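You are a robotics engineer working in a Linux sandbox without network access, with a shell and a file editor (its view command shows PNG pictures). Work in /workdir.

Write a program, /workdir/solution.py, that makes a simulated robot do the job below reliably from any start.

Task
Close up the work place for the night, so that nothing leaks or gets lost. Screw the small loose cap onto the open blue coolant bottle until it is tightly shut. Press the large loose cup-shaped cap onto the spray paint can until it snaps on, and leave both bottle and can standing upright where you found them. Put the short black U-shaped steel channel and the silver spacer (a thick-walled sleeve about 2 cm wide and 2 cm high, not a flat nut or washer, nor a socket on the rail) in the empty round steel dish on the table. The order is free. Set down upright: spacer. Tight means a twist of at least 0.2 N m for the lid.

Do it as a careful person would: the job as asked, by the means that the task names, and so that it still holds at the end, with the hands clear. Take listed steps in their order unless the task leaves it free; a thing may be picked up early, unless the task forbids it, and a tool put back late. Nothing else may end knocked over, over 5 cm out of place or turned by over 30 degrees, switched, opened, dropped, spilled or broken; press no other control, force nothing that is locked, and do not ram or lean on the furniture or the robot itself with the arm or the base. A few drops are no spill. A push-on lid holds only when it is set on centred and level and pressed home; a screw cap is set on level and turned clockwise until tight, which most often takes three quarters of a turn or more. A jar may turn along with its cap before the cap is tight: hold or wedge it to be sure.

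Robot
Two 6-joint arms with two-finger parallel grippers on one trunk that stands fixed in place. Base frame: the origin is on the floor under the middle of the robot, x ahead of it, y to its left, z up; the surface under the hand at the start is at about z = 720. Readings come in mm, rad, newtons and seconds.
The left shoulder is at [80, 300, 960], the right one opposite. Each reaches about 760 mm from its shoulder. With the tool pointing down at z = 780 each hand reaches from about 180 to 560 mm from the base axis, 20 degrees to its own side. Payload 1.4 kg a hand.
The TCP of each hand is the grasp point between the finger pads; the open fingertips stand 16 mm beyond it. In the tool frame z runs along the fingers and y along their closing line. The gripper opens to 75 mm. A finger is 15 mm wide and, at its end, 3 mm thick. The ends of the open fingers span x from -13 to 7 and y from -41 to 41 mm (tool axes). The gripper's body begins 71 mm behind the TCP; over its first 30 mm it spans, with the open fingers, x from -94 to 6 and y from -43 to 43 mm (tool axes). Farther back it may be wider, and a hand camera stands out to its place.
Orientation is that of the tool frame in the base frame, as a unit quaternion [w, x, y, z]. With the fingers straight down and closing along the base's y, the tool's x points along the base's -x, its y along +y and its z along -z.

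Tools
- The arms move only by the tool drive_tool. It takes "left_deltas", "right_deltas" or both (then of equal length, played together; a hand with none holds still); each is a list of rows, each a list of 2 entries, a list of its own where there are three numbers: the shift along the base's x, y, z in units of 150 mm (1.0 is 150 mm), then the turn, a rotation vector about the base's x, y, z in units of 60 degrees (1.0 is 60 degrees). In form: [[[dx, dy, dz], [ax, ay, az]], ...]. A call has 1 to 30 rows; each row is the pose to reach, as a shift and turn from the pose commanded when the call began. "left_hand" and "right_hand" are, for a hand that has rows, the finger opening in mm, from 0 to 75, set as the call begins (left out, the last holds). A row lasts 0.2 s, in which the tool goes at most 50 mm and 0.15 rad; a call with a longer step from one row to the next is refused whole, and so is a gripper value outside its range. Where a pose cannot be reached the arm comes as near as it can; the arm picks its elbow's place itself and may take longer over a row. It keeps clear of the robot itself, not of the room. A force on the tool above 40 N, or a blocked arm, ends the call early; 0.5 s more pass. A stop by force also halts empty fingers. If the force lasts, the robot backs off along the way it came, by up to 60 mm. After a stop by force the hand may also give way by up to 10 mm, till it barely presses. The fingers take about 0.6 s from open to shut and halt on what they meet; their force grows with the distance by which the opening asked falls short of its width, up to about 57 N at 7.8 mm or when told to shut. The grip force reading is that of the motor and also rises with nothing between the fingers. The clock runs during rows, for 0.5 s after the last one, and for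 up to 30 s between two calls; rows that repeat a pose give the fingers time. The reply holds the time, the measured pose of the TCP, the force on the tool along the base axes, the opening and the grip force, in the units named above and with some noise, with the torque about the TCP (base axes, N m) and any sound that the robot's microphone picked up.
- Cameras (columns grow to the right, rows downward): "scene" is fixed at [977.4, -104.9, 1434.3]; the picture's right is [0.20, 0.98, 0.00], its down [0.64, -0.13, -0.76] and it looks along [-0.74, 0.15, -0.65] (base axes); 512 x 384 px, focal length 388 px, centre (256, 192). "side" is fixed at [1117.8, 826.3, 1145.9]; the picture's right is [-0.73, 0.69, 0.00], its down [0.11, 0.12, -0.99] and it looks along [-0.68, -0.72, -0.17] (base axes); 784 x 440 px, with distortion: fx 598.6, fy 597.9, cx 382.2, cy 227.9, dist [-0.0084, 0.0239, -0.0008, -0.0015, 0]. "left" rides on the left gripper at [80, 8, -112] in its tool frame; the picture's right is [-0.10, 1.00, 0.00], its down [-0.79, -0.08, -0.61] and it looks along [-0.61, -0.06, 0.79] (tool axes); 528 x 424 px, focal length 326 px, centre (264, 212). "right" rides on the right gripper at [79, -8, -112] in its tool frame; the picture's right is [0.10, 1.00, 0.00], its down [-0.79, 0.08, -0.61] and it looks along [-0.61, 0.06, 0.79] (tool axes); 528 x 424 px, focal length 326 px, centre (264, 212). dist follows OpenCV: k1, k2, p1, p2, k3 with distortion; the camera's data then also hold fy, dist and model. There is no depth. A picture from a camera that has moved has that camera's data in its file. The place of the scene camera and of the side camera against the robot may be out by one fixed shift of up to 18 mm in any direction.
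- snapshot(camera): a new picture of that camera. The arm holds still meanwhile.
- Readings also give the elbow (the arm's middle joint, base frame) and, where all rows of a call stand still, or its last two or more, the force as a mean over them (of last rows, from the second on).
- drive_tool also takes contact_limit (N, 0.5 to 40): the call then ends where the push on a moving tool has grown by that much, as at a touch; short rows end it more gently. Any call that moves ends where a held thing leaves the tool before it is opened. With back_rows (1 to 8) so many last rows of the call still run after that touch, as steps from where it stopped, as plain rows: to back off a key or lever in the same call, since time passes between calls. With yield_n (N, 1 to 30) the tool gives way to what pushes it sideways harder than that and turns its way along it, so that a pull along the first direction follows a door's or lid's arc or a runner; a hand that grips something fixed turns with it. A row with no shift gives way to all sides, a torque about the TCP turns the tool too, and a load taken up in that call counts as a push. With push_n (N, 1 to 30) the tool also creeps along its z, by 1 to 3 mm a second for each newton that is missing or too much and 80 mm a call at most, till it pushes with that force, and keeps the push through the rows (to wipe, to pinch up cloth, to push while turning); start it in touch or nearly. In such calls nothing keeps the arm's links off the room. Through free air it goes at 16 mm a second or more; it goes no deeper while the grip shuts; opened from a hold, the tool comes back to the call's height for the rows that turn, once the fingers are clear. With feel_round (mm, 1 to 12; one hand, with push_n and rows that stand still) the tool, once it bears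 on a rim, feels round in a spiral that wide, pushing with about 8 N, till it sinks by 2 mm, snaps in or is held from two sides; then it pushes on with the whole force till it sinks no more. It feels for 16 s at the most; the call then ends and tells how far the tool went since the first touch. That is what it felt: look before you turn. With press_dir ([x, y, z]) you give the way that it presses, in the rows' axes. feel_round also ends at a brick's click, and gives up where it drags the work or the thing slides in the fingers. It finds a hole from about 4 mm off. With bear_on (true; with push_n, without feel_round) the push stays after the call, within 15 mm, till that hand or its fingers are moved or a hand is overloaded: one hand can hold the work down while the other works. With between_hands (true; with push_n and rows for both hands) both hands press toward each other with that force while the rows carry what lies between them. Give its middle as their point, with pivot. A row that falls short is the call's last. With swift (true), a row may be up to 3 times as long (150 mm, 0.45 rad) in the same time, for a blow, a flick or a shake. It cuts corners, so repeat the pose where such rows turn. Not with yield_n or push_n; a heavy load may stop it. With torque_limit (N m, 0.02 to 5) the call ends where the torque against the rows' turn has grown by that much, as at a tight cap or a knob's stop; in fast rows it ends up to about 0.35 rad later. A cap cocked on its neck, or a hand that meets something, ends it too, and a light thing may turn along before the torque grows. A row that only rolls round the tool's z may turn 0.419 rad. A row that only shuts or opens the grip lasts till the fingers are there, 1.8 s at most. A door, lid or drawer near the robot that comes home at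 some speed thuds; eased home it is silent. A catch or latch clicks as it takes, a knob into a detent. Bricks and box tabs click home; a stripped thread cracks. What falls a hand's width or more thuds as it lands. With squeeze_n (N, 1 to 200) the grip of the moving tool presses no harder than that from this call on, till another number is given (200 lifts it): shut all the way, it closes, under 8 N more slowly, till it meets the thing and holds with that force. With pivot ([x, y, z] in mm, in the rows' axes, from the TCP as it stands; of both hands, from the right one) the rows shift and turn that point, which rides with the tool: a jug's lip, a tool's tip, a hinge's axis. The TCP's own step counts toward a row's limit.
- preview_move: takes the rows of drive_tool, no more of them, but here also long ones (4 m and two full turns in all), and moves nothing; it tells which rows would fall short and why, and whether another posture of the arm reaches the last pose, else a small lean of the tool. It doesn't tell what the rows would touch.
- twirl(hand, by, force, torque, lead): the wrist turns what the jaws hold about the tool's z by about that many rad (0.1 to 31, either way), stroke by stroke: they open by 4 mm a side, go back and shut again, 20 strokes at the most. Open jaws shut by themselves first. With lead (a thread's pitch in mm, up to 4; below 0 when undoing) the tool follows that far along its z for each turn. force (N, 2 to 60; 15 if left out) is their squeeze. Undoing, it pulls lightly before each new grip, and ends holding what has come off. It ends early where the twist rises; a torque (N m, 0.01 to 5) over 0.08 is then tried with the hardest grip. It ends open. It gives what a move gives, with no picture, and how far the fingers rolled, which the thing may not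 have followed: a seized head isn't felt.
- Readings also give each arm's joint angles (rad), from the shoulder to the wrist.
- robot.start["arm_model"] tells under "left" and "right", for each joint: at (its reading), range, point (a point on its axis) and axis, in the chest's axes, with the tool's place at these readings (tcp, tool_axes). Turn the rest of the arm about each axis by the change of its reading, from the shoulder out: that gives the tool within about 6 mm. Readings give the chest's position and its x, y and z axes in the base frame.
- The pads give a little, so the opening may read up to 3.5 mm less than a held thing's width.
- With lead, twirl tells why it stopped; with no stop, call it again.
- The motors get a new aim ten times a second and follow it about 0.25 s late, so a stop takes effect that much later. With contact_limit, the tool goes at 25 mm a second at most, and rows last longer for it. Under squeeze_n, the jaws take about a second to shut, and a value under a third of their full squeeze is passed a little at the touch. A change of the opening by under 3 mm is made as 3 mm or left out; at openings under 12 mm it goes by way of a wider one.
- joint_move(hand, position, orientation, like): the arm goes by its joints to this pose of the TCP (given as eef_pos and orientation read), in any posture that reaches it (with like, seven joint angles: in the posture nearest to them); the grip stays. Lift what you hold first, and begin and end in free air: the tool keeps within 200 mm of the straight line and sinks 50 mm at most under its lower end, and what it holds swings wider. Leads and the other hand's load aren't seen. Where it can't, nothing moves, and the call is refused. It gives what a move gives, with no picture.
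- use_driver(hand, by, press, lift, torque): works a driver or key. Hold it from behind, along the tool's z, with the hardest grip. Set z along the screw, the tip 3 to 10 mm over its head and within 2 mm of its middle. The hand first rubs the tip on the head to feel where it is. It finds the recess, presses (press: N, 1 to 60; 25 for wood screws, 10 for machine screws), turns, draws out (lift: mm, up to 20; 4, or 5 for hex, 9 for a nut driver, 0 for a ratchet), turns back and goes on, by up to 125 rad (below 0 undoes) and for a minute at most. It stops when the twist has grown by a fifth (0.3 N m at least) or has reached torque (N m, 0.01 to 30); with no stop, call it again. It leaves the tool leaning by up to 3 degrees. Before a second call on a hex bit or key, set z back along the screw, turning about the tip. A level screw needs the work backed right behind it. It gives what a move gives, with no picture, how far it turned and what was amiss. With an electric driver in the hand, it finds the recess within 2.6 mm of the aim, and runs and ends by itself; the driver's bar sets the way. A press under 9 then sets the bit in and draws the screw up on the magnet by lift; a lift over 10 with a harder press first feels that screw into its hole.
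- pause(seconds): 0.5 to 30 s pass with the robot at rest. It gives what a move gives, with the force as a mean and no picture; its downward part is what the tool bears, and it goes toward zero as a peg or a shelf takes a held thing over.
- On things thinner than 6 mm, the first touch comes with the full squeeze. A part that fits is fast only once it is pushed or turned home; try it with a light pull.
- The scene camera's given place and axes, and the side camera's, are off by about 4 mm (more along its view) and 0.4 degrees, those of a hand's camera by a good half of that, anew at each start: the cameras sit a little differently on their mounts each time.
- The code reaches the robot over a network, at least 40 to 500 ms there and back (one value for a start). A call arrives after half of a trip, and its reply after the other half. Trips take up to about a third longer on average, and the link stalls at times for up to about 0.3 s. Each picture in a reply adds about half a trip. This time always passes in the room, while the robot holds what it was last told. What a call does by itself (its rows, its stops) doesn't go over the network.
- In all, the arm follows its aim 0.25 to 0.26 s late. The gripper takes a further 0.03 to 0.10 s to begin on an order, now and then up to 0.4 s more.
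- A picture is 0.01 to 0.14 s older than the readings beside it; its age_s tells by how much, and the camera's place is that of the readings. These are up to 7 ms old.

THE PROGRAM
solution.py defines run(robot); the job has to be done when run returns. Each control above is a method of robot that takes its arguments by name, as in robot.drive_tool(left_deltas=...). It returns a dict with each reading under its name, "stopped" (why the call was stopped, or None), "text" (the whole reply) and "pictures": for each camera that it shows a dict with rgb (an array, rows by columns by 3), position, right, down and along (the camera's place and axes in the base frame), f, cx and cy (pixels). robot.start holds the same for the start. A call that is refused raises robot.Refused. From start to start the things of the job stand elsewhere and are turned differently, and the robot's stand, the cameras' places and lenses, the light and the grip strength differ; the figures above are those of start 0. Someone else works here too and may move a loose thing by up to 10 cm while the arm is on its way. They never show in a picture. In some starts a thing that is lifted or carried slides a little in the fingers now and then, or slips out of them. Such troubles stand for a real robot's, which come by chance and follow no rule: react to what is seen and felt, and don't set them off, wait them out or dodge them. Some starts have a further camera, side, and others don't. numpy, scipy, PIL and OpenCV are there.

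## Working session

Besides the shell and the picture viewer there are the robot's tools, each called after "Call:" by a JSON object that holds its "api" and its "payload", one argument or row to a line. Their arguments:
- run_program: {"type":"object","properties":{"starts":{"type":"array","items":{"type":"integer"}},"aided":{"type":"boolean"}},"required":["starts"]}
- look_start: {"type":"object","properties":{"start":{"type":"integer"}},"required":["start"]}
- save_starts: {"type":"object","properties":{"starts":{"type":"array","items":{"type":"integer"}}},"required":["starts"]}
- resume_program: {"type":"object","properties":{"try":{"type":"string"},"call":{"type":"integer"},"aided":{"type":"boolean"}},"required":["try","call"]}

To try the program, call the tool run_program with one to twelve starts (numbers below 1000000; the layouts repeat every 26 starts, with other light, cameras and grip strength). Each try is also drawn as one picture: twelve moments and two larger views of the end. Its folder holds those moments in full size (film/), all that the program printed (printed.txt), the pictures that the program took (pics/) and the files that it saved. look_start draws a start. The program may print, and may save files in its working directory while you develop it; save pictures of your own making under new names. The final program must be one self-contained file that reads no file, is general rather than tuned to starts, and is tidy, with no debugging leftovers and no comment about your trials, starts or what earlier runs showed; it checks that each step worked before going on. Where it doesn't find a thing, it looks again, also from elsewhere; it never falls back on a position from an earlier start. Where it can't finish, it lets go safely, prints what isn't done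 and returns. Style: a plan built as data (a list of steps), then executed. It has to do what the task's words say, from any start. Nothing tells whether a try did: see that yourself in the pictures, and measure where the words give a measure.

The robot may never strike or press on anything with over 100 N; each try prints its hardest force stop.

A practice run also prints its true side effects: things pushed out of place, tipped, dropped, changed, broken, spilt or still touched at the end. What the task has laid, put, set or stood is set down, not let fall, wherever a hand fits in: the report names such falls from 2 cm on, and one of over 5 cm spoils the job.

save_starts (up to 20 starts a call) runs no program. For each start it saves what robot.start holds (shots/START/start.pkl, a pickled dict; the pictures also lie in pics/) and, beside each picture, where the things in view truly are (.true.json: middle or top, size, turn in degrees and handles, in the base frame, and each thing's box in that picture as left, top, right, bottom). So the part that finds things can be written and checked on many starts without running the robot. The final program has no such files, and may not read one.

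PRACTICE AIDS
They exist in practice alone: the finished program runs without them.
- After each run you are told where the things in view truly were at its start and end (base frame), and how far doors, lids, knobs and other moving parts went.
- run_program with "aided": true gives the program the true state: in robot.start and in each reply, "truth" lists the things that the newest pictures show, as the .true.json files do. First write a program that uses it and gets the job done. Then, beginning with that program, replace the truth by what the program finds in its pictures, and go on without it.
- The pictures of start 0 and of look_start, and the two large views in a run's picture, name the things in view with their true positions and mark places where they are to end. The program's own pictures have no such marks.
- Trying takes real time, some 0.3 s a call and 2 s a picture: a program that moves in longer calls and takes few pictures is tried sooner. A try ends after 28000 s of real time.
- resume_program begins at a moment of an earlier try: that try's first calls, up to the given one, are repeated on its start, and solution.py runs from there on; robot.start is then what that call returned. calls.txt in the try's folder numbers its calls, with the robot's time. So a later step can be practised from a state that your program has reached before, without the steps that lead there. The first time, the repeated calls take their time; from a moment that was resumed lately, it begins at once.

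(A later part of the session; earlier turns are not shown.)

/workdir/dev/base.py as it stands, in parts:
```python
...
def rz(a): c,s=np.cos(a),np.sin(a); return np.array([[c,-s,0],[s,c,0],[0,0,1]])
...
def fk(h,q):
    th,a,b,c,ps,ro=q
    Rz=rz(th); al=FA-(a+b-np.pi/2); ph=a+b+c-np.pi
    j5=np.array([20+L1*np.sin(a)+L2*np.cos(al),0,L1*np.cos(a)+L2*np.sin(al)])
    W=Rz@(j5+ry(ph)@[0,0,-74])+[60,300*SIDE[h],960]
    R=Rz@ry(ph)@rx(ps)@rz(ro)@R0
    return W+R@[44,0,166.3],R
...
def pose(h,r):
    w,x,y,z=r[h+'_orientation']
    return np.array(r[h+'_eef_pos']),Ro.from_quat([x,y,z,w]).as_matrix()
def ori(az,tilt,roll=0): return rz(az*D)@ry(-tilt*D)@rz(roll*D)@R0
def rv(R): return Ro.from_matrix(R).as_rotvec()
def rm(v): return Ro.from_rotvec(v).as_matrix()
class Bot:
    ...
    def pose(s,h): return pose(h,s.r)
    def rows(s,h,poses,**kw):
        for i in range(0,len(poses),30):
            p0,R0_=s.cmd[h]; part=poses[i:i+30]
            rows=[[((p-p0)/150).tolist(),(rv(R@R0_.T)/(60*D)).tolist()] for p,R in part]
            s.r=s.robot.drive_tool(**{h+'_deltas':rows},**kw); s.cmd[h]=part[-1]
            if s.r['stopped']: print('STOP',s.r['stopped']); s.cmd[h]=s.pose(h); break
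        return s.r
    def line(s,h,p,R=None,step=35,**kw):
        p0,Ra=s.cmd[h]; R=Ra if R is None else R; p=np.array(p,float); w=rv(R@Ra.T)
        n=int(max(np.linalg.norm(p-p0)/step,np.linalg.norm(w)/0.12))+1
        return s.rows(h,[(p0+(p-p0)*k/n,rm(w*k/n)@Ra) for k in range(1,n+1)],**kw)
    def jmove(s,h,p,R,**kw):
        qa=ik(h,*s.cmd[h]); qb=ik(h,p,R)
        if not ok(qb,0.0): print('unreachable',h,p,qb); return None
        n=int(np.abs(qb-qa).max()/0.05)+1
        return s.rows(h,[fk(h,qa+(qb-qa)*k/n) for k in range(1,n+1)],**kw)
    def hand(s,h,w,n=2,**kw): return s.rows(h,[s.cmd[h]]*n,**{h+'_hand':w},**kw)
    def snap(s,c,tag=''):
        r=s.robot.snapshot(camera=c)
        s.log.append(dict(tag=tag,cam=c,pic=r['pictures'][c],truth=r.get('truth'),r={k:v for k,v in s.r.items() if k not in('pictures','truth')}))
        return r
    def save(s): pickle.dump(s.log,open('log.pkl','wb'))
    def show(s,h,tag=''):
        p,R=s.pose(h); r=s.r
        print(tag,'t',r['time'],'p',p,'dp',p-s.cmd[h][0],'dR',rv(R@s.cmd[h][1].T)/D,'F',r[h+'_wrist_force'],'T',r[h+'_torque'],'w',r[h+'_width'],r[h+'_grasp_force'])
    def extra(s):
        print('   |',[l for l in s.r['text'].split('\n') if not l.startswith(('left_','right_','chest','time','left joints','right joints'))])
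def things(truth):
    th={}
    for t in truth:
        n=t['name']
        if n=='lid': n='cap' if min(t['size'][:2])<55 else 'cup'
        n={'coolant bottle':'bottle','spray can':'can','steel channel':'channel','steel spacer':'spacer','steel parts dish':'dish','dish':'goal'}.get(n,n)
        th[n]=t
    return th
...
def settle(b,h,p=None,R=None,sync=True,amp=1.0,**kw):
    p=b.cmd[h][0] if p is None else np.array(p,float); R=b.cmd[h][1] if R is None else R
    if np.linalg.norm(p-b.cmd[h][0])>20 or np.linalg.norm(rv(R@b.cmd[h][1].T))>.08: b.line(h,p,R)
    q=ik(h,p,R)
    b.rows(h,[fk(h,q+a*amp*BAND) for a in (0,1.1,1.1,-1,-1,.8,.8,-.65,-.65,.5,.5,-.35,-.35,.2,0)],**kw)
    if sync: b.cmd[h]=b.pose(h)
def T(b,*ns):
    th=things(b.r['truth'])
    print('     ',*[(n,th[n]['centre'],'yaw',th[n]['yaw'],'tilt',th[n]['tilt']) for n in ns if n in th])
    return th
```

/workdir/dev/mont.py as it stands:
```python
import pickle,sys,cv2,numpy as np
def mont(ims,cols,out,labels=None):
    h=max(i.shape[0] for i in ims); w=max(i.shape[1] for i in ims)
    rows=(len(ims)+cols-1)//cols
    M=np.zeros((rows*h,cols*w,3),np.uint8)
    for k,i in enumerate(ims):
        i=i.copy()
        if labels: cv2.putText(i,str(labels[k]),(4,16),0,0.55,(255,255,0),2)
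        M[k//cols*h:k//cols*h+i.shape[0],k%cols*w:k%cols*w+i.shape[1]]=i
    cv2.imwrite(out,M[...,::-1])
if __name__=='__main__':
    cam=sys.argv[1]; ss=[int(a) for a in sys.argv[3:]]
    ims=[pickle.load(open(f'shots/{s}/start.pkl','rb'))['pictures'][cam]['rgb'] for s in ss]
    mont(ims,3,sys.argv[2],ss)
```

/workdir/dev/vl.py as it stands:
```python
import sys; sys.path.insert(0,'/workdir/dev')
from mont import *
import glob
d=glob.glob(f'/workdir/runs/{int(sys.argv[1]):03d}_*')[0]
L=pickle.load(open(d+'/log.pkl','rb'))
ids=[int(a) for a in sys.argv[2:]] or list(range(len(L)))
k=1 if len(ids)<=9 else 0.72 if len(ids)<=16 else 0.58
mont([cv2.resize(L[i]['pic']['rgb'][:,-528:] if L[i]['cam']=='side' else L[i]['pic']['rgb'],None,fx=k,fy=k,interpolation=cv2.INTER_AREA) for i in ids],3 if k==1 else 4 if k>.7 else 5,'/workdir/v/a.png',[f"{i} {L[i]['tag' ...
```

View /workdir/v/a.png

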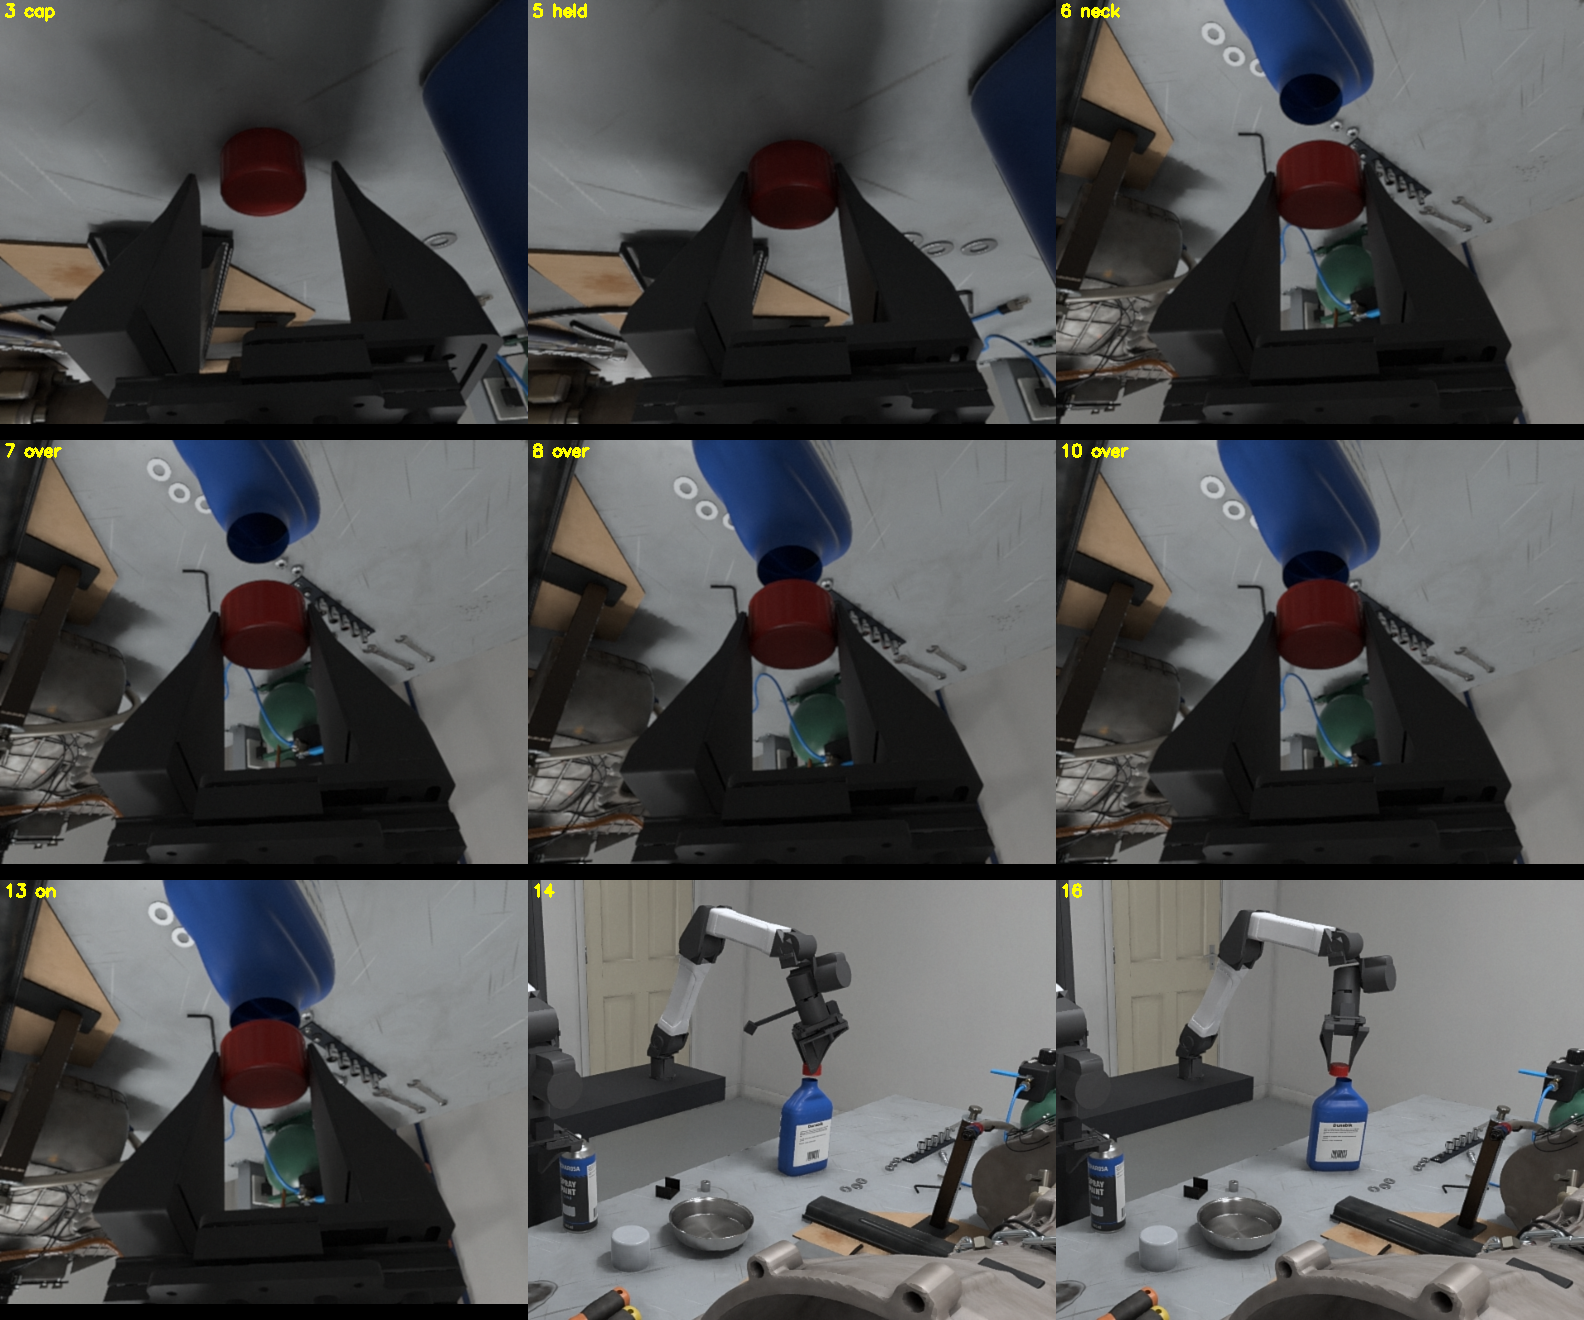

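```bash
cd /workdir; sed -n 26,36p runs/009_start10/calls.txt | tr '\n' ';'; cat > solution.py <<'E'
import sys; sys.path.insert(0,'/workdir/dev')
from base import *
def run(robot):
    b=Bot(robot); h='left'; b.show(h); T(b,'cap','bottle')
    b.rows(h,[b.cmd[h]]*10,push_n=8,feel_round=5,press_dir=[0,0,-1]); b.show(h,'feel'); b.extra(); th=T(b,'cap','bottle')
    b.snap(h,'on'); b.snap('side')
    c=np.array(th['cap']['centre']); b.cmd[h]=b.pose(h)
    for k in range(1,6):
        p0,Ra=b.cmd[h]
        b.rows(h,[(c+rz(-a*D)@(p0-c),rz(-a*D)@Ra) for a in (5,10,15,20)],push_n=6,press_dir=[0,0,-1]); b.show(h,'turn'); b.extra(); T(b,'cap','bottle')
    b.snap(h,'turned'); b.snap('side')
    b.save()
E
```

```text
26 48.7 s snapshot;27 52.6 s drive_tool;28 52.8 s snapshot;29 56.6 s drive_tool;30 56.8 s snapshot;31 57.2 s snapshot;32 57.5 s snapshot;33 61.3 s drive_tool;34 65.1 s drive_tool;35 68.8 s drive_tool;36 72.5 s drive_tool;
```

Call:
{"api": "resume_program", "payload": {
  "try": "009_start10",
  "call": 33,
  "aided": true
}}

```text
start 10: the program ran to its end; ended at 90 s after 10 calls; force stops 0; side effects: motor oil/cap is still touched; picture: runs/010_start10/film.png
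truly, at the start (base frame, mm): coolant bottle middle [478.0, 355.0, 831.0], turned -102.0 degrees; spray can middle [364.0, -166.0, 809.0], turned 15.0 degrees; steel channel middle [373.0, 43.0, 733.0], turned -67.0 degrees; dish top [552.0, -14.0, 734.0], turned 14.0 degrees; steel spacer middle [412.0, 113.0, 730.0], turned -25.0 degrees; lid middle [520.0, -170.0, 746.0], turned -90.0 degrees; cross screwdriver middle [615.0, -350.0, 735.0], turned -86.0 degrees; flat screwdriver middle [665.0, -370.0, 735.0], turned -83.0 degrees; nut middle [595.0, 560.0, 724.0], turned -90.0 degrees; nut middle [601.0, 532.0, 724.0], turned -65.0 degrees; nut middle [607.0, 504.0, 724.0], turned -40.0 degrees; socket middle [612.0, 636.0, 742.0], turned -90.0 degrees; steel parts dish middle [552.0, -14.0, 741.0], turned 14.0 degrees; insulating tape middle [625.0, -535.0, 729.0], turned -90.0 degrees; socket middle [612.0, 669.0, 742.0], turned -90.0 degrees; socket middle [612.0, 702.0, 742.0], turned -90.0 degrees
truly, at the end (base frame, mm): coolant bottle middle [499.0, 333.0, 833.0], turned -147.0 degrees; spray can middle [364.0, -166.0, 809.0], turned 15.0 degrees; steel channel middle [373.0, 43.0, 733.0], turned -67.0 degrees; dish top [552.0, -14.0, 734.0], turned 14.0 degrees; steel spacer middle [412.0, 113.0, 730.0], turned -25.0 degrees; lid middle [497.0, 331.0, 939.0], turned -159.0 degrees; lid middle [520.0, -170.0, 746.0], turned -90.0 degrees; washer middle [600.0, 340.0, 721.0], turned -90.0 degrees; washer middle [608.0, 370.0, 721.0], turned -90.0 degrees; washer middle [600.0, 400.0, 721.0], turned -90.0 degrees; cross screwdriver middle [615.0, -350.0, 735.0], turned -86.0 degrees; nut middle [607.0, 504.0, 724.0], turned -40.0 degrees; flat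 screwdriver middle [665.0, -370.0, 735.0], turned -83.0 degrees; nut middle [601.0, 532.0, 724.0], turned -65.0 degrees; nut middle [595.0, 560.0, 724.0], turned -90.0 degrees; large washer middle [831.0, 318.0, 943.0], turned -82.0 degrees
 t 61.3 p [476.  351.3 972.1] dp [0. 0. 0.] dR [0. 0. 0.] F [-0.8, 0.3, -1.0] T [-0.02, -0.01, 0.0] w 38.9 30.3
      ('cap', [477.0, 355.0, 959.0], 'yaw', -60.0, 'tilt', 1) ('bottle', [478.0, 355.0, 831.0], 'yaw', -102.0, 'tilt', 0)
feel t 80.5 p [481.8 349.4 949.2] dp [  5.8  -1.9 -22.9] dR [ 3.63 -4.63  0.06] F [-1.8, 0.1, 12.7] T [0.26, 0.28, -0.04] w 38.6 30.0
   | ['the left tool went since the first touch: [4.6, -0.4, -1.0]']
      ('cap', [483.0, 355.0, 938.0], 'yaw', -59.0, 'tilt', 0) ('bottle', [482.0, 355.0, 832.0], 'yaw', -97.0, 'tilt', 0)
turn t 82.7 p [489.6 350.  950.6] dp [ 9.64 -0.15  1.4 ] dR [ 1.19 -0.84  1.12] F [4.0, 0.8, 10.1] T [0.19, 0.32, 0.12] w 38.6 29.9
   | []
      ('cap', [493.0, 354.0, 938.0], 'yaw', -78.0, 'tilt', 0) ('bottle', [493.0, 354.0, 832.0], 'yaw', -114.0, 'tilt', 0)
turn t 84.2 p [493.4 345.2 950.9] dp [14.92 -6.28  1.7 ] dR [ 1.82 -1.69  0.75] F [4.1, 0.1, 8.9] T [0.13, 0.21, 0.1] w 38.6 29.5
   | []
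      ('cap', [499.0, 345.0, 938.0], 'yaw', -98.0, 'tilt', 0) ('bottle', [500.0, 345.0, 832.0], 'yaw', -131.0, 'tilt', 0)
turn t 85.8 p [492.4 342.2 950.5] dp [ 14.85 -11.04   1.3 ] dR [ 2.31 -2.61  0.27] F [-5.5, -0.7, 5.9] T [0.0, 0.14, 0.14] w 38.6 29.3
   | []
      ('cap', [499.0, 338.0, 938.0], 'yaw', -119.0, 'tilt', 0) ('bottle', [500.0, 338.0, 832.0], 'yaw', -143.0, 'tilt', 0)
turn t 87.3 p [492.1 341.2 950.4] dp [ 14.82 -14.01   1.2 ] dR [ 3.   -3.92  0.4 ] F [-4.9, -1.2, 7.5] T [-0.21, 0.15, 0.06] w 38.6 30.1
   | []
      ('cap', [499.0, 334.0, 939.0], 'yaw', -139.0, 'tilt', 1) ('bottle', [500.0, 335.0, 832.0], 'yaw', -146.0, 'tilt', 1)
turn t 88.8 p [490.8 340.1 949.7] dp [ 13.11 -17.05   0.5 ] dR [ 3.48 -5.39  0.64] F [-2.4, -0.8, 10.3] T [-0.24, 0.23, 0.1] w 38.6 29.9
   | []
      ('cap', [497.0, 331.0, 939.0], 'yaw', -159.0, 'tilt', 2) ('bottle', [499.0, 333.0, 833.0], 'yaw', -147.0, 'tilt', 2)
```

```bash
cd /workdir; cat >> dev/base.py <<'E'
import sys
def quiet(): sys.stdout=open('out.txt','w',buffering=1)
def jac(h,q):
    p,R=fk(h,q); J=np.zeros((6,6))
    for j in range(6):
        d=np.zeros(6); d[j]=1e-5; p2,R2=fk(h,q+d); J[:,j]=np.r_[(p2-p)/1000,rv(R2@R.T)]/1e-5
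    return J
E
cat > solution.py <<'E'
import sys; sys.path.insert(0,'/workdir/dev')
from base import *
E_=rm(np.array([-0.8,2.3,3.2])*D); ER=rm(np.array([2.5,1.5,4.4])*D)
def run(robot):
    quiet()
    b=Bot(robot); h='left'; g='right'
    b.line(h,b.cmd[h][0]+[0,0,110]); b.line(g,b.cmd[g][0]+[0,0,110])
    b.jmove(h,[350,300,1000],ori(0,8)); b.snap(h); b.r['truth']=b.log[-1]['truth']
    R=ori(20,20)@E_.T
    b.jmove(h,[480,200,1000],ori(-8,20)@E_.T)
    b.jmove(h,[520,225,830],R)
    settle(b,h,[537,245,785],R,left_hand=60)
    settle(b,h,[537,245,743],R)
    b.hand(h,0,n=1,squeeze_n=30); b.show(h,'shut')
    b.line(h,[530,240,800]); b.show(h,'lift'); T(b,'cap')
    b.line(h,[480,210,900]); b.jmove(h,[450,240,1000],ori(0,20)@E_.T)
    R=ori(50,20)@E_.T
    b.jmove(h,[475,353,1020],R)
    Rg=ori(78,88)@ER.T; u=np.array([np.cos(78*D),np.sin(78*D),0]); G=np.array([478,355,865])-35*u+[1,3,5]
    b.jmove(g,[450,-150,1080],ori(30,60)); b.snap(g,'r')
    b.jmove(g,G-170*u+[0,0,100],Rg); b.snap(g,'r')
    b.jmove(g,G-110*u,Rg); b.snap(g,'r')
    settle(b,g,G-60*u,Rg); b.snap(g,'r'); b.show(g)
    settle(b,g,G,Rg); b.snap(g,'r'); b.show(g); T(b,'bottle')
    b.hand(g,0,n=1,squeeze_n=20); b.show(g,'shut'); T(b,'bottle'); b.snap(g,'r')
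    settle(b,h); b.show(h); b.snap(h,'neck'); T(b,'cap','bottle')
    for z in (985,965,960):
        th=things(b.r['truth']); d=np.array(th['bottle']['centre'][:2]+[z])-th['cap']['centre']
        settle(b,h,b.cmd[h][0]+d,R); b.show(h); T(b,'cap','bottle')
    b.snap(h,'over');b.snap(g,'over'); b.snap('side'); b.snap('scene')
    b.rows(h,[b.cmd[h]])
    b.save()
E
```

```text
(no output)
```

Call:
{"api": "run_program", "payload": {
  "starts": [10],
  "aided": true
}}

```text
start 10: the program ran to its end; ended at 78 s after 40 calls; force stops 0; side effects: motor oil is still touched; motor oil/cap is still touched; picture: runs/011_start10/film.png
truly, at the start (base frame, mm): coolant bottle middle [478.0, 355.0, 831.0], turned -102.0 degrees; spray can middle [364.0, -166.0, 809.0], turned 15.0 degrees; steel channel middle [373.0, 43.0, 733.0], turned -67.0 degrees; dish top [552.0, -14.0, 734.0], turned 14.0 degrees; steel spacer middle [412.0, 113.0, 730.0], turned -25.0 degrees; lid middle [520.0, -170.0, 746.0], turned -90.0 degrees; cross screwdriver middle [615.0, -350.0, 735.0], turned -86.0 degrees; flat screwdriver middle [665.0, -370.0, 735.0], turned -83.0 degrees; nut middle [595.0, 560.0, 724.0], turned -90.0 degrees; nut middle [601.0, 532.0, 724.0], turned -65.0 degrees; nut middle [607.0, 504.0, 724.0], turned -40.0 degrees; socket middle [612.0, 636.0, 742.0], turned -90.0 degrees; steel parts dish middle [552.0, -14.0, 741.0], turned 14.0 degrees; insulating tape middle [625.0, -535.0, 729.0], turned -90.0 degrees; socket middle [612.0, 669.0, 742.0], turned -90.0 degrees; socket middle [612.0, 702.0, 742.0], turned -90.0 degrees
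truly, at the end (base frame, mm): coolant bottle middle [482.0, 355.0, 832.0], turned -102.0 degrees; spray can middle [364.0, -166.0, 809.0], turned 15.0 degrees; steel channel middle [373.0, 43.0, 733.0], turned -67.0 degrees; dish top [552.0, -14.0, 734.0], turned 14.0 degrees; steel spacer middle [412.0, 113.0, 730.0], turned -25.0 degrees; lid middle [481.0, 354.0, 961.0], turned -60.0 degrees; washer middle [600.0, 340.0, 721.0], turned -90.0 degrees; washer middle [608.0, 370.0, 721.0], turned -90.0 degrees; washer middle [600.0, 400.0, 721.0], turned -90.0 degrees; nut middle [607.0, 504.0, 724.0], turned -40.0 degrees; nut middle [601.0, 532.0, 724.0], turned -65.0 degrees; nut middle [595.0, 560.0, 724.0], turned -90.0 degrees; hex key middle [730.0, 480.0, 722.0], turned -140.0 degrees; air line plug middle [716.0, 545.0, 726.0], turned -90.0 degrees; large washer middle [831.0, 318.0, 943.0], turned -82.0 degrees; big bolt middle [832.0, 317.0, 949.0], turned -82.0 degrees
```

```bash
cd /workdir; cat runs/011_start10/out.txt | cut -c1-170; tail -1 runs/011_start10/calls.txt; python3 dev/vl.py 11 3 4 6 8 10 11
```

```text
shut t 24.3 p [537.2 245.2 743.6] dp [0.1 0.  0.1] dR [0. 0. 0.] F [2.5, -0.3, -0.4] T [0.01, 0.02, 0.0] w 38.9 29.8
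lift t 25.4 p [529.3 241.6 793.5] dp [-0.7  1.6 -6.5] dR [-0.07  0.35 -0.01] F [2.1, 0.1, -2.3] T [0.0, -0.07, -0.08] w 38.9 29.7
      ('cap', [533.0, 246.0, 781.0], 'yaw', -90.0, 'tilt', 0)
 t 51.9 p [457.4 264.5 868.5] dp [0. 0. 0.] dR [0. 0. 0.] F [0.9, 1.5, -1.8] T [0.03, -0.02, -0.02] w 75.0 0.0
 t 57.1 p [475.1 324.7 881.5] dp [0. 0. 0.] dR [0. 0. 0.] F [-9.4, -11.5, 3.0] T [0.1, -0.06, 0.02] w 75.0 0.2
      ('bottle', [478.0, 356.0, 831.0], 'yaw', -103.0, 'tilt', 0)
shut t 59.4 p [475.  324.8 881. ] dp [-0.1  0.1 -0.5] dR [ 0.05 -0.06  0.05] F [-5.6, -5.9, 1.8] T [0.03, -0.01, -0.03] w 55.4 15.2
      ('bottle', [482.0, 354.0, 832.0], 'yaw', -102.0, 'tilt', 2)
 t 63.5 p [ 476.   354.1 1019.8] dp [0. 0. 0.] dR [0. 0. 0.] F [-3.1, 0.5, -2.3] T [0.01, -0.01, -0.03] w 38.9 29.9
      ('cap', [477.0, 357.0, 1008.0], 'yaw', -60.0, 'tilt', 0) ('bottle', [482.0, 354.0, 832.0], 'yaw', -102.0, 'tilt', 2)
 t 68.5 p [481.2 350.  996.3] dp [0. 0. 0.] dR [0. 0. 0.] F [8.1, 0.2, 3.1] T [-0.07, 0.06, 0.01] w 38.9 29.9
      ('cap', [483.0, 354.0, 984.0], 'yaw', -60.0, 'tilt', 1) ('bottle', [482.0, 355.0, 832.0], 'yaw', -102.0, 'tilt', 2)
 t 72.2 p [478.3 351.7 975.3] dp [0. 0. 0.] dR [0. 0. 0.] F [-1.7, 0.6, -1.6] T [-0.04, -0.02, 0.0] w 38.9 29.9
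      ('cap', [480.0, 355.0, 963.0], 'yaw', -60.0, 'tilt', 1) ('bottle', [482.0, 355.0, 832.0], 'yaw', -102.0, 'tilt', 2)
 t 75.9 p [479.6 350.9 972.8] dp [0. 0. 0.] dR [0. 0. 0.] F [-4.0, 0.2, -1.6] T [0.02, -0.03, -0.03] w 38.9 29.3
      ('cap', [481.0, 354.0, 961.0], 'yaw', -60.0, 'tilt', 0) ('bottle', [482.0, 355.0, 832.0], 'yaw', -102.0, 'tilt', 2)
40 78.2 s drive_tool
```

View /workdir/v/a.png

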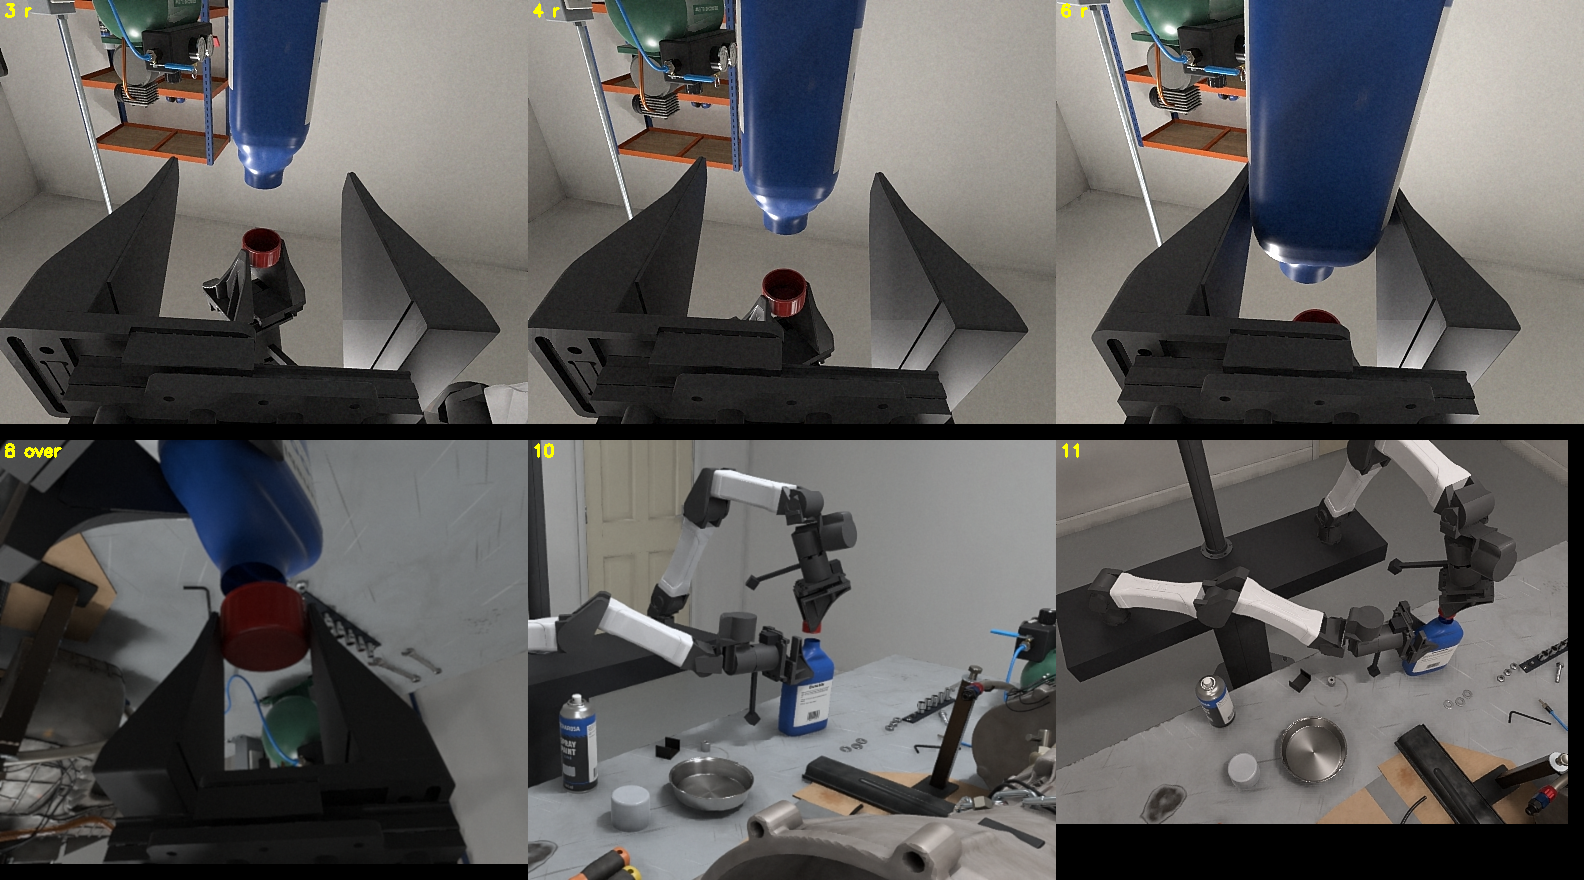

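```bash
cd /workdir; ls; ls dev runs; cat dev/base.py; cat solution.py
```

```text
dev
pics
runs
shots
solution.py
start0
v
dev:
__pycache__
ba0.py
ba1.py
base.py
idp.py
kin.py
lay.py
mont.py
ov.py
plot.py
vl.py

runs:
003_start0
004_start10
005_start10
006_start10
007_start10
008_start10
009_start10
010_start10
011_start10
import numpy as np, pickle, time
from scipy.spatial.transform import Rotation as Ro
np.set_printoptions(precision=2,suppress=True,linewidth=200)
R0=np.diag([-1.,1,-1]); SIDE={'left':1,'right':-1}
def rx(a): c,s=np.cos(a),np.sin(a); return np.array([[1,0,0],[0,c,-s],[0,s,c]])
def ry(a): c,s=np.cos(a),np.sin(a); return np.array([[c,0,s],[0,1,0],[-s,0,c]])
def rz(a): c,s=np.cos(a),np.sin(a); return np.array([[c,-s,0],[s,c,0],[0,0,1]])
D=np.pi/180
LO=np.array([-2.58,-1.535,0.035,-1.535,-1.535,-2.059]); HI=np.array([2.58,2.059,3.054,1.535,1.535,2.059])
FA=np.arctan2(60,245); L1=264; L2=np.hypot(60,245)
def fk(h,q):
    th,a,b,c,ps,ro=q
    Rz=rz(th); al=FA-(a+b-np.pi/2); ph=a+b+c-np.pi
    j5=np.array([20+L1*np.sin(a)+L2*np.cos(al),0,L1*np.cos(a)+L2*np.sin(al)])
    W=Rz@(j5+ry(ph)@[0,0,-74])+[60,300*SIDE[h],960]
    R=Rz@ry(ph)@rx(ps)@rz(ro)@R0
    return W+R@[44,0,166.3],R
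def ik(h,p,R):
    W=np.asarray(p,float)-R@[44,0,166.3]-[60,300*SIDE[h],960]
    th=np.arctan2(W[1],W[0]); M=rz(-th)@R@R0
    ps=-np.arcsin(np.clip(M[1,2],-1,1)); ph=np.arctan2(M[0,2],M[2,2]); ro=np.arctan2(M[1,0],M[1,1])
    x=np.hypot(W[0],W[1])-20+74*np.sin(ph); z=W[2]+74*np.cos(ph)
    d=np.hypot(x,z)
    if d>L1+L2-0.5 or d<60: return None
    a=np.arctan2(x,z)-np.arccos((L1**2+d*d-L2**2)/(2*L1*d))
    al=np.arctan2(z-L1*np.cos(a),x-L1*np.sin(a)); b=FA-al+np.pi/2-a
    return np.array([th,a,b,ph+np.pi-a-b,ps,ro])
def ok(q,m=0.04): return q is not None and (q>LO+m).all() and (q<HI-m).all()
def joints(h,r):
    q=r[h+'_joint angles']; s=SIDE[h]
    return np.array([-s*q[0],q[1],q[3],q[4],s*(q[5]-np.pi/2),s*q[6]])
def pose(h,r):
    w,x,y,z=r[h+'_orientation']
    return np.array(r[h+'_eef_pos']),Ro.from_quat([x,y,z,w]).as_matrix()
def ori(az,tilt,roll=0): return rz(az*D)@ry(-tilt*D)@rz(roll*D)@R0
def rv(R): return Ro.from_matrix(R).as_rotvec()
def rm(v): return Ro.from_rotvec(v).as_matrix()
class Bot:
    def __init__(s,robot):
        s.robot=robot; s.r=robot.start; s.log=[]
        s.cmd={h:pose(h,s.r) for h in SIDE}
    def pose(s,h): return pose(h,s.r)
    def rows(s,h,poses,**kw):
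        for i in range(0,len(poses),30):
            p0,R0_=s.cmd[h]; part=poses[i:i+30]
            rows=[[((p-p0)/150).tolist(),(rv(R@R0_.T)/(60*D)).tolist()] for p,R in part]
            s.r=s.robot.drive_tool(**{h+'_deltas':rows},**kw); s.cmd[h]=part[-1]
            if s.r['stopped']: print('STOP',s.r['stopped']); s.cmd[h]=s.pose(h); break
        return s.r
    def line(s,h,p,R=None,step=35,**kw):
        p0,Ra=s.cmd[h]; R=Ra if R is None else R; p=np.array(p,float); w=rv(R@Ra.T)
        n=int(max(np.linalg.norm(p-p0)/step,np.linalg.norm(w)/0.12))+1
        return s.rows(h,[(p0+(p-p0)*k/n,rm(w*k/n)@Ra) for k in range(1,n+1)],**kw)
    def jmove(s,h,p,R,**kw):
        qa=ik(h,*s.cmd[h]); qb=ik(h,p,R)
        if not ok(qb,0.0): print('unreachable',h,p,qb); return None
        n=int(np.abs(qb-qa).max()/0.05)+1
        return s.rows(h,[fk(h,qa+(qb-qa)*k/n) for k in range(1,n+1)],**kw)
    def hand(s,h,w,n=2,**kw): return s.rows(h,[s.cmd[h]]*n,**{h+'_hand':w},**kw)
    def snap(s,c,tag=''):
        r=s.robot.snapshot(camera=c)
        s.log.append(dict(tag=tag,cam=c,pic=r['pictures'][c],truth=r.get('truth'),r={k:v for k,v in s.r.items() if k not in('pictures','truth')}))
        return r
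    def save(s): pickle.dump(s.log,open('log.pkl','wb'))
    def show(s,h,tag=''):
        p,R=s.pose(h); r=s.r
        print(tag,'t',r['time'],'p',p,'dp',p-s.cmd[h][0],'dR',rv(R@s.cmd[h][1].T)/D,'F',r[h+'_wrist_force'],'T',r[h+'_torque'],'w',r[h+'_width'],r[h+'_grasp_force'])
    def extra(s):
        print('   |',[l for l in s.r['text'].split('\n') if not l.startswith(('left_','right_','chest','time','left joints','right joints'))])
def things(truth):
    th={}
    for t in truth:
        n=t['name']
        if n=='lid': n='cap' if min(t['size'][:2])<55 else 'cup'
        n={'coolant bottle':'bottle','spray can':'can','steel channel':'channel','steel spacer':'spacer','steel parts dish':'dish','dish':'goal'}.get(n,n)
        th[n]=t
    return th
BAND=np.array([.4,1.1,-1.0,.7,.5,.45])*D
def settle(b,h,p=None,R=None,sync=True,amp=1.0,**kw):
    p=b.cmd[h][0] if p is None else np.array(p,float); R=b.cmd[h][1] if R is None else R
    if np.linalg.norm(p-b.cmd[h][0])>20 or np.linalg.norm(rv(R@b.cmd[h][1].T))>.08: b.line(h,p,R)
    q=ik(h,p,R)
    b.rows(h,[fk(h,q+a*amp*BAND) for a in (0,1.1,1.1,-1,-1,.8,.8,-.65,-.65,.5,.5,-.35,-.35,.2,0)],**kw)
    if sync: b.cmd[h]=b.pose(h)
def T(b,*ns):
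    th=things(b.r['truth'])
    print('     ',*[(n,th[n]['centre'],'yaw',th[n]['yaw'],'tilt',th[n]['tilt']) for n in ns if n in th])
    return th
import sys
def quiet(): sys.stdout=open('out.txt','w',buffering=1)
def jac(h,q):
    p,R=fk(h,q); J=np.zeros((6,6))
    for j in range(6):
        d=np.zeros(6); d[j]=1e-5; p2,R2=fk(h,q+d); J[:,j]=np.r_[(p2-p)/1000,rv(R2@R.T)]/1e-5
    return J
import sys; sys.path.insert(0,'/workdir/dev')
from base import *
E_=rm(np.array([-0.8,2.3,3.2])*D); ER=rm(np.array([2.5,1.5,4.4])*D)
def run(robot):
    quiet()
    b=Bot(robot); h='left'; g='right'
    b.line(h,b.cmd[h][0]+[0,0,110]); b.line(g,b.cmd[g][0]+[0,0,110])
    b.jmove(h,[350,300,1000],ori(0,8)); b.snap(h); b.r['truth']=b.log[-1]['truth']
    R=ori(20,20)@E_.T
    b.jmove(h,[480,200,1000],ori(-8,20)@E_.T)
    b.jmove(h,[520,225,830],R)
    settle(b,h,[537,245,785],R,left_hand=60)
    settle(b,h,[537,245,743],R)
    b.hand(h,0,n=1,squeeze_n=30); b.show(h,'shut')
    b.line(h,[530,240,800]); b.show(h,'lift'); T(b,'cap')
    b.line(h,[480,210,900]); b.jmove(h,[450,240,1000],ori(0,20)@E_.T)
    R=ori(50,20)@E_.T
    b.jmove(h,[475,353,1020],R)
    Rg=ori(78,88)@ER.T; u=np.array([np.cos(78*D),np.sin(78*D),0]); G=np.array([478,355,865])-35*u+[1,3,5]
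    b.jmove(g,[450,-150,1080],ori(30,60)); b.snap(g,'r')
    b.jmove(g,G-170*u+[0,0,100],Rg); b.snap(g,'r')
    b.jmove(g,G-110*u,Rg); b.snap(g,'r')
    settle(b,g,G-60*u,Rg); b.snap(g,'r'); b.show(g)
    settle(b,g,G,Rg); b.snap(g,'r'); b.show(g); T(b,'bottle')
    b.hand(g,0,n=1,squeeze_n=20); b.show(g,'shut'); T(b,'bottle'); b.snap(g,'r')
    settle(b,h); b.show(h); b.snap(h,'neck'); T(b,'cap','bottle')
    for z in (985,965,960):
        th=things(b.r['truth']); d=np.array(th['bottle']['centre'][:2]+[z])-th['cap']['centre']
        settle(b,h,b.cmd[h][0]+d,R); b.show(h); T(b,'cap','bottle')
    b.snap(h,'over');b.snap(g,'over'); b.snap('side'); b.snap('scene')
    b.rows(h,[b.cmd[h]])
    b.save()
```

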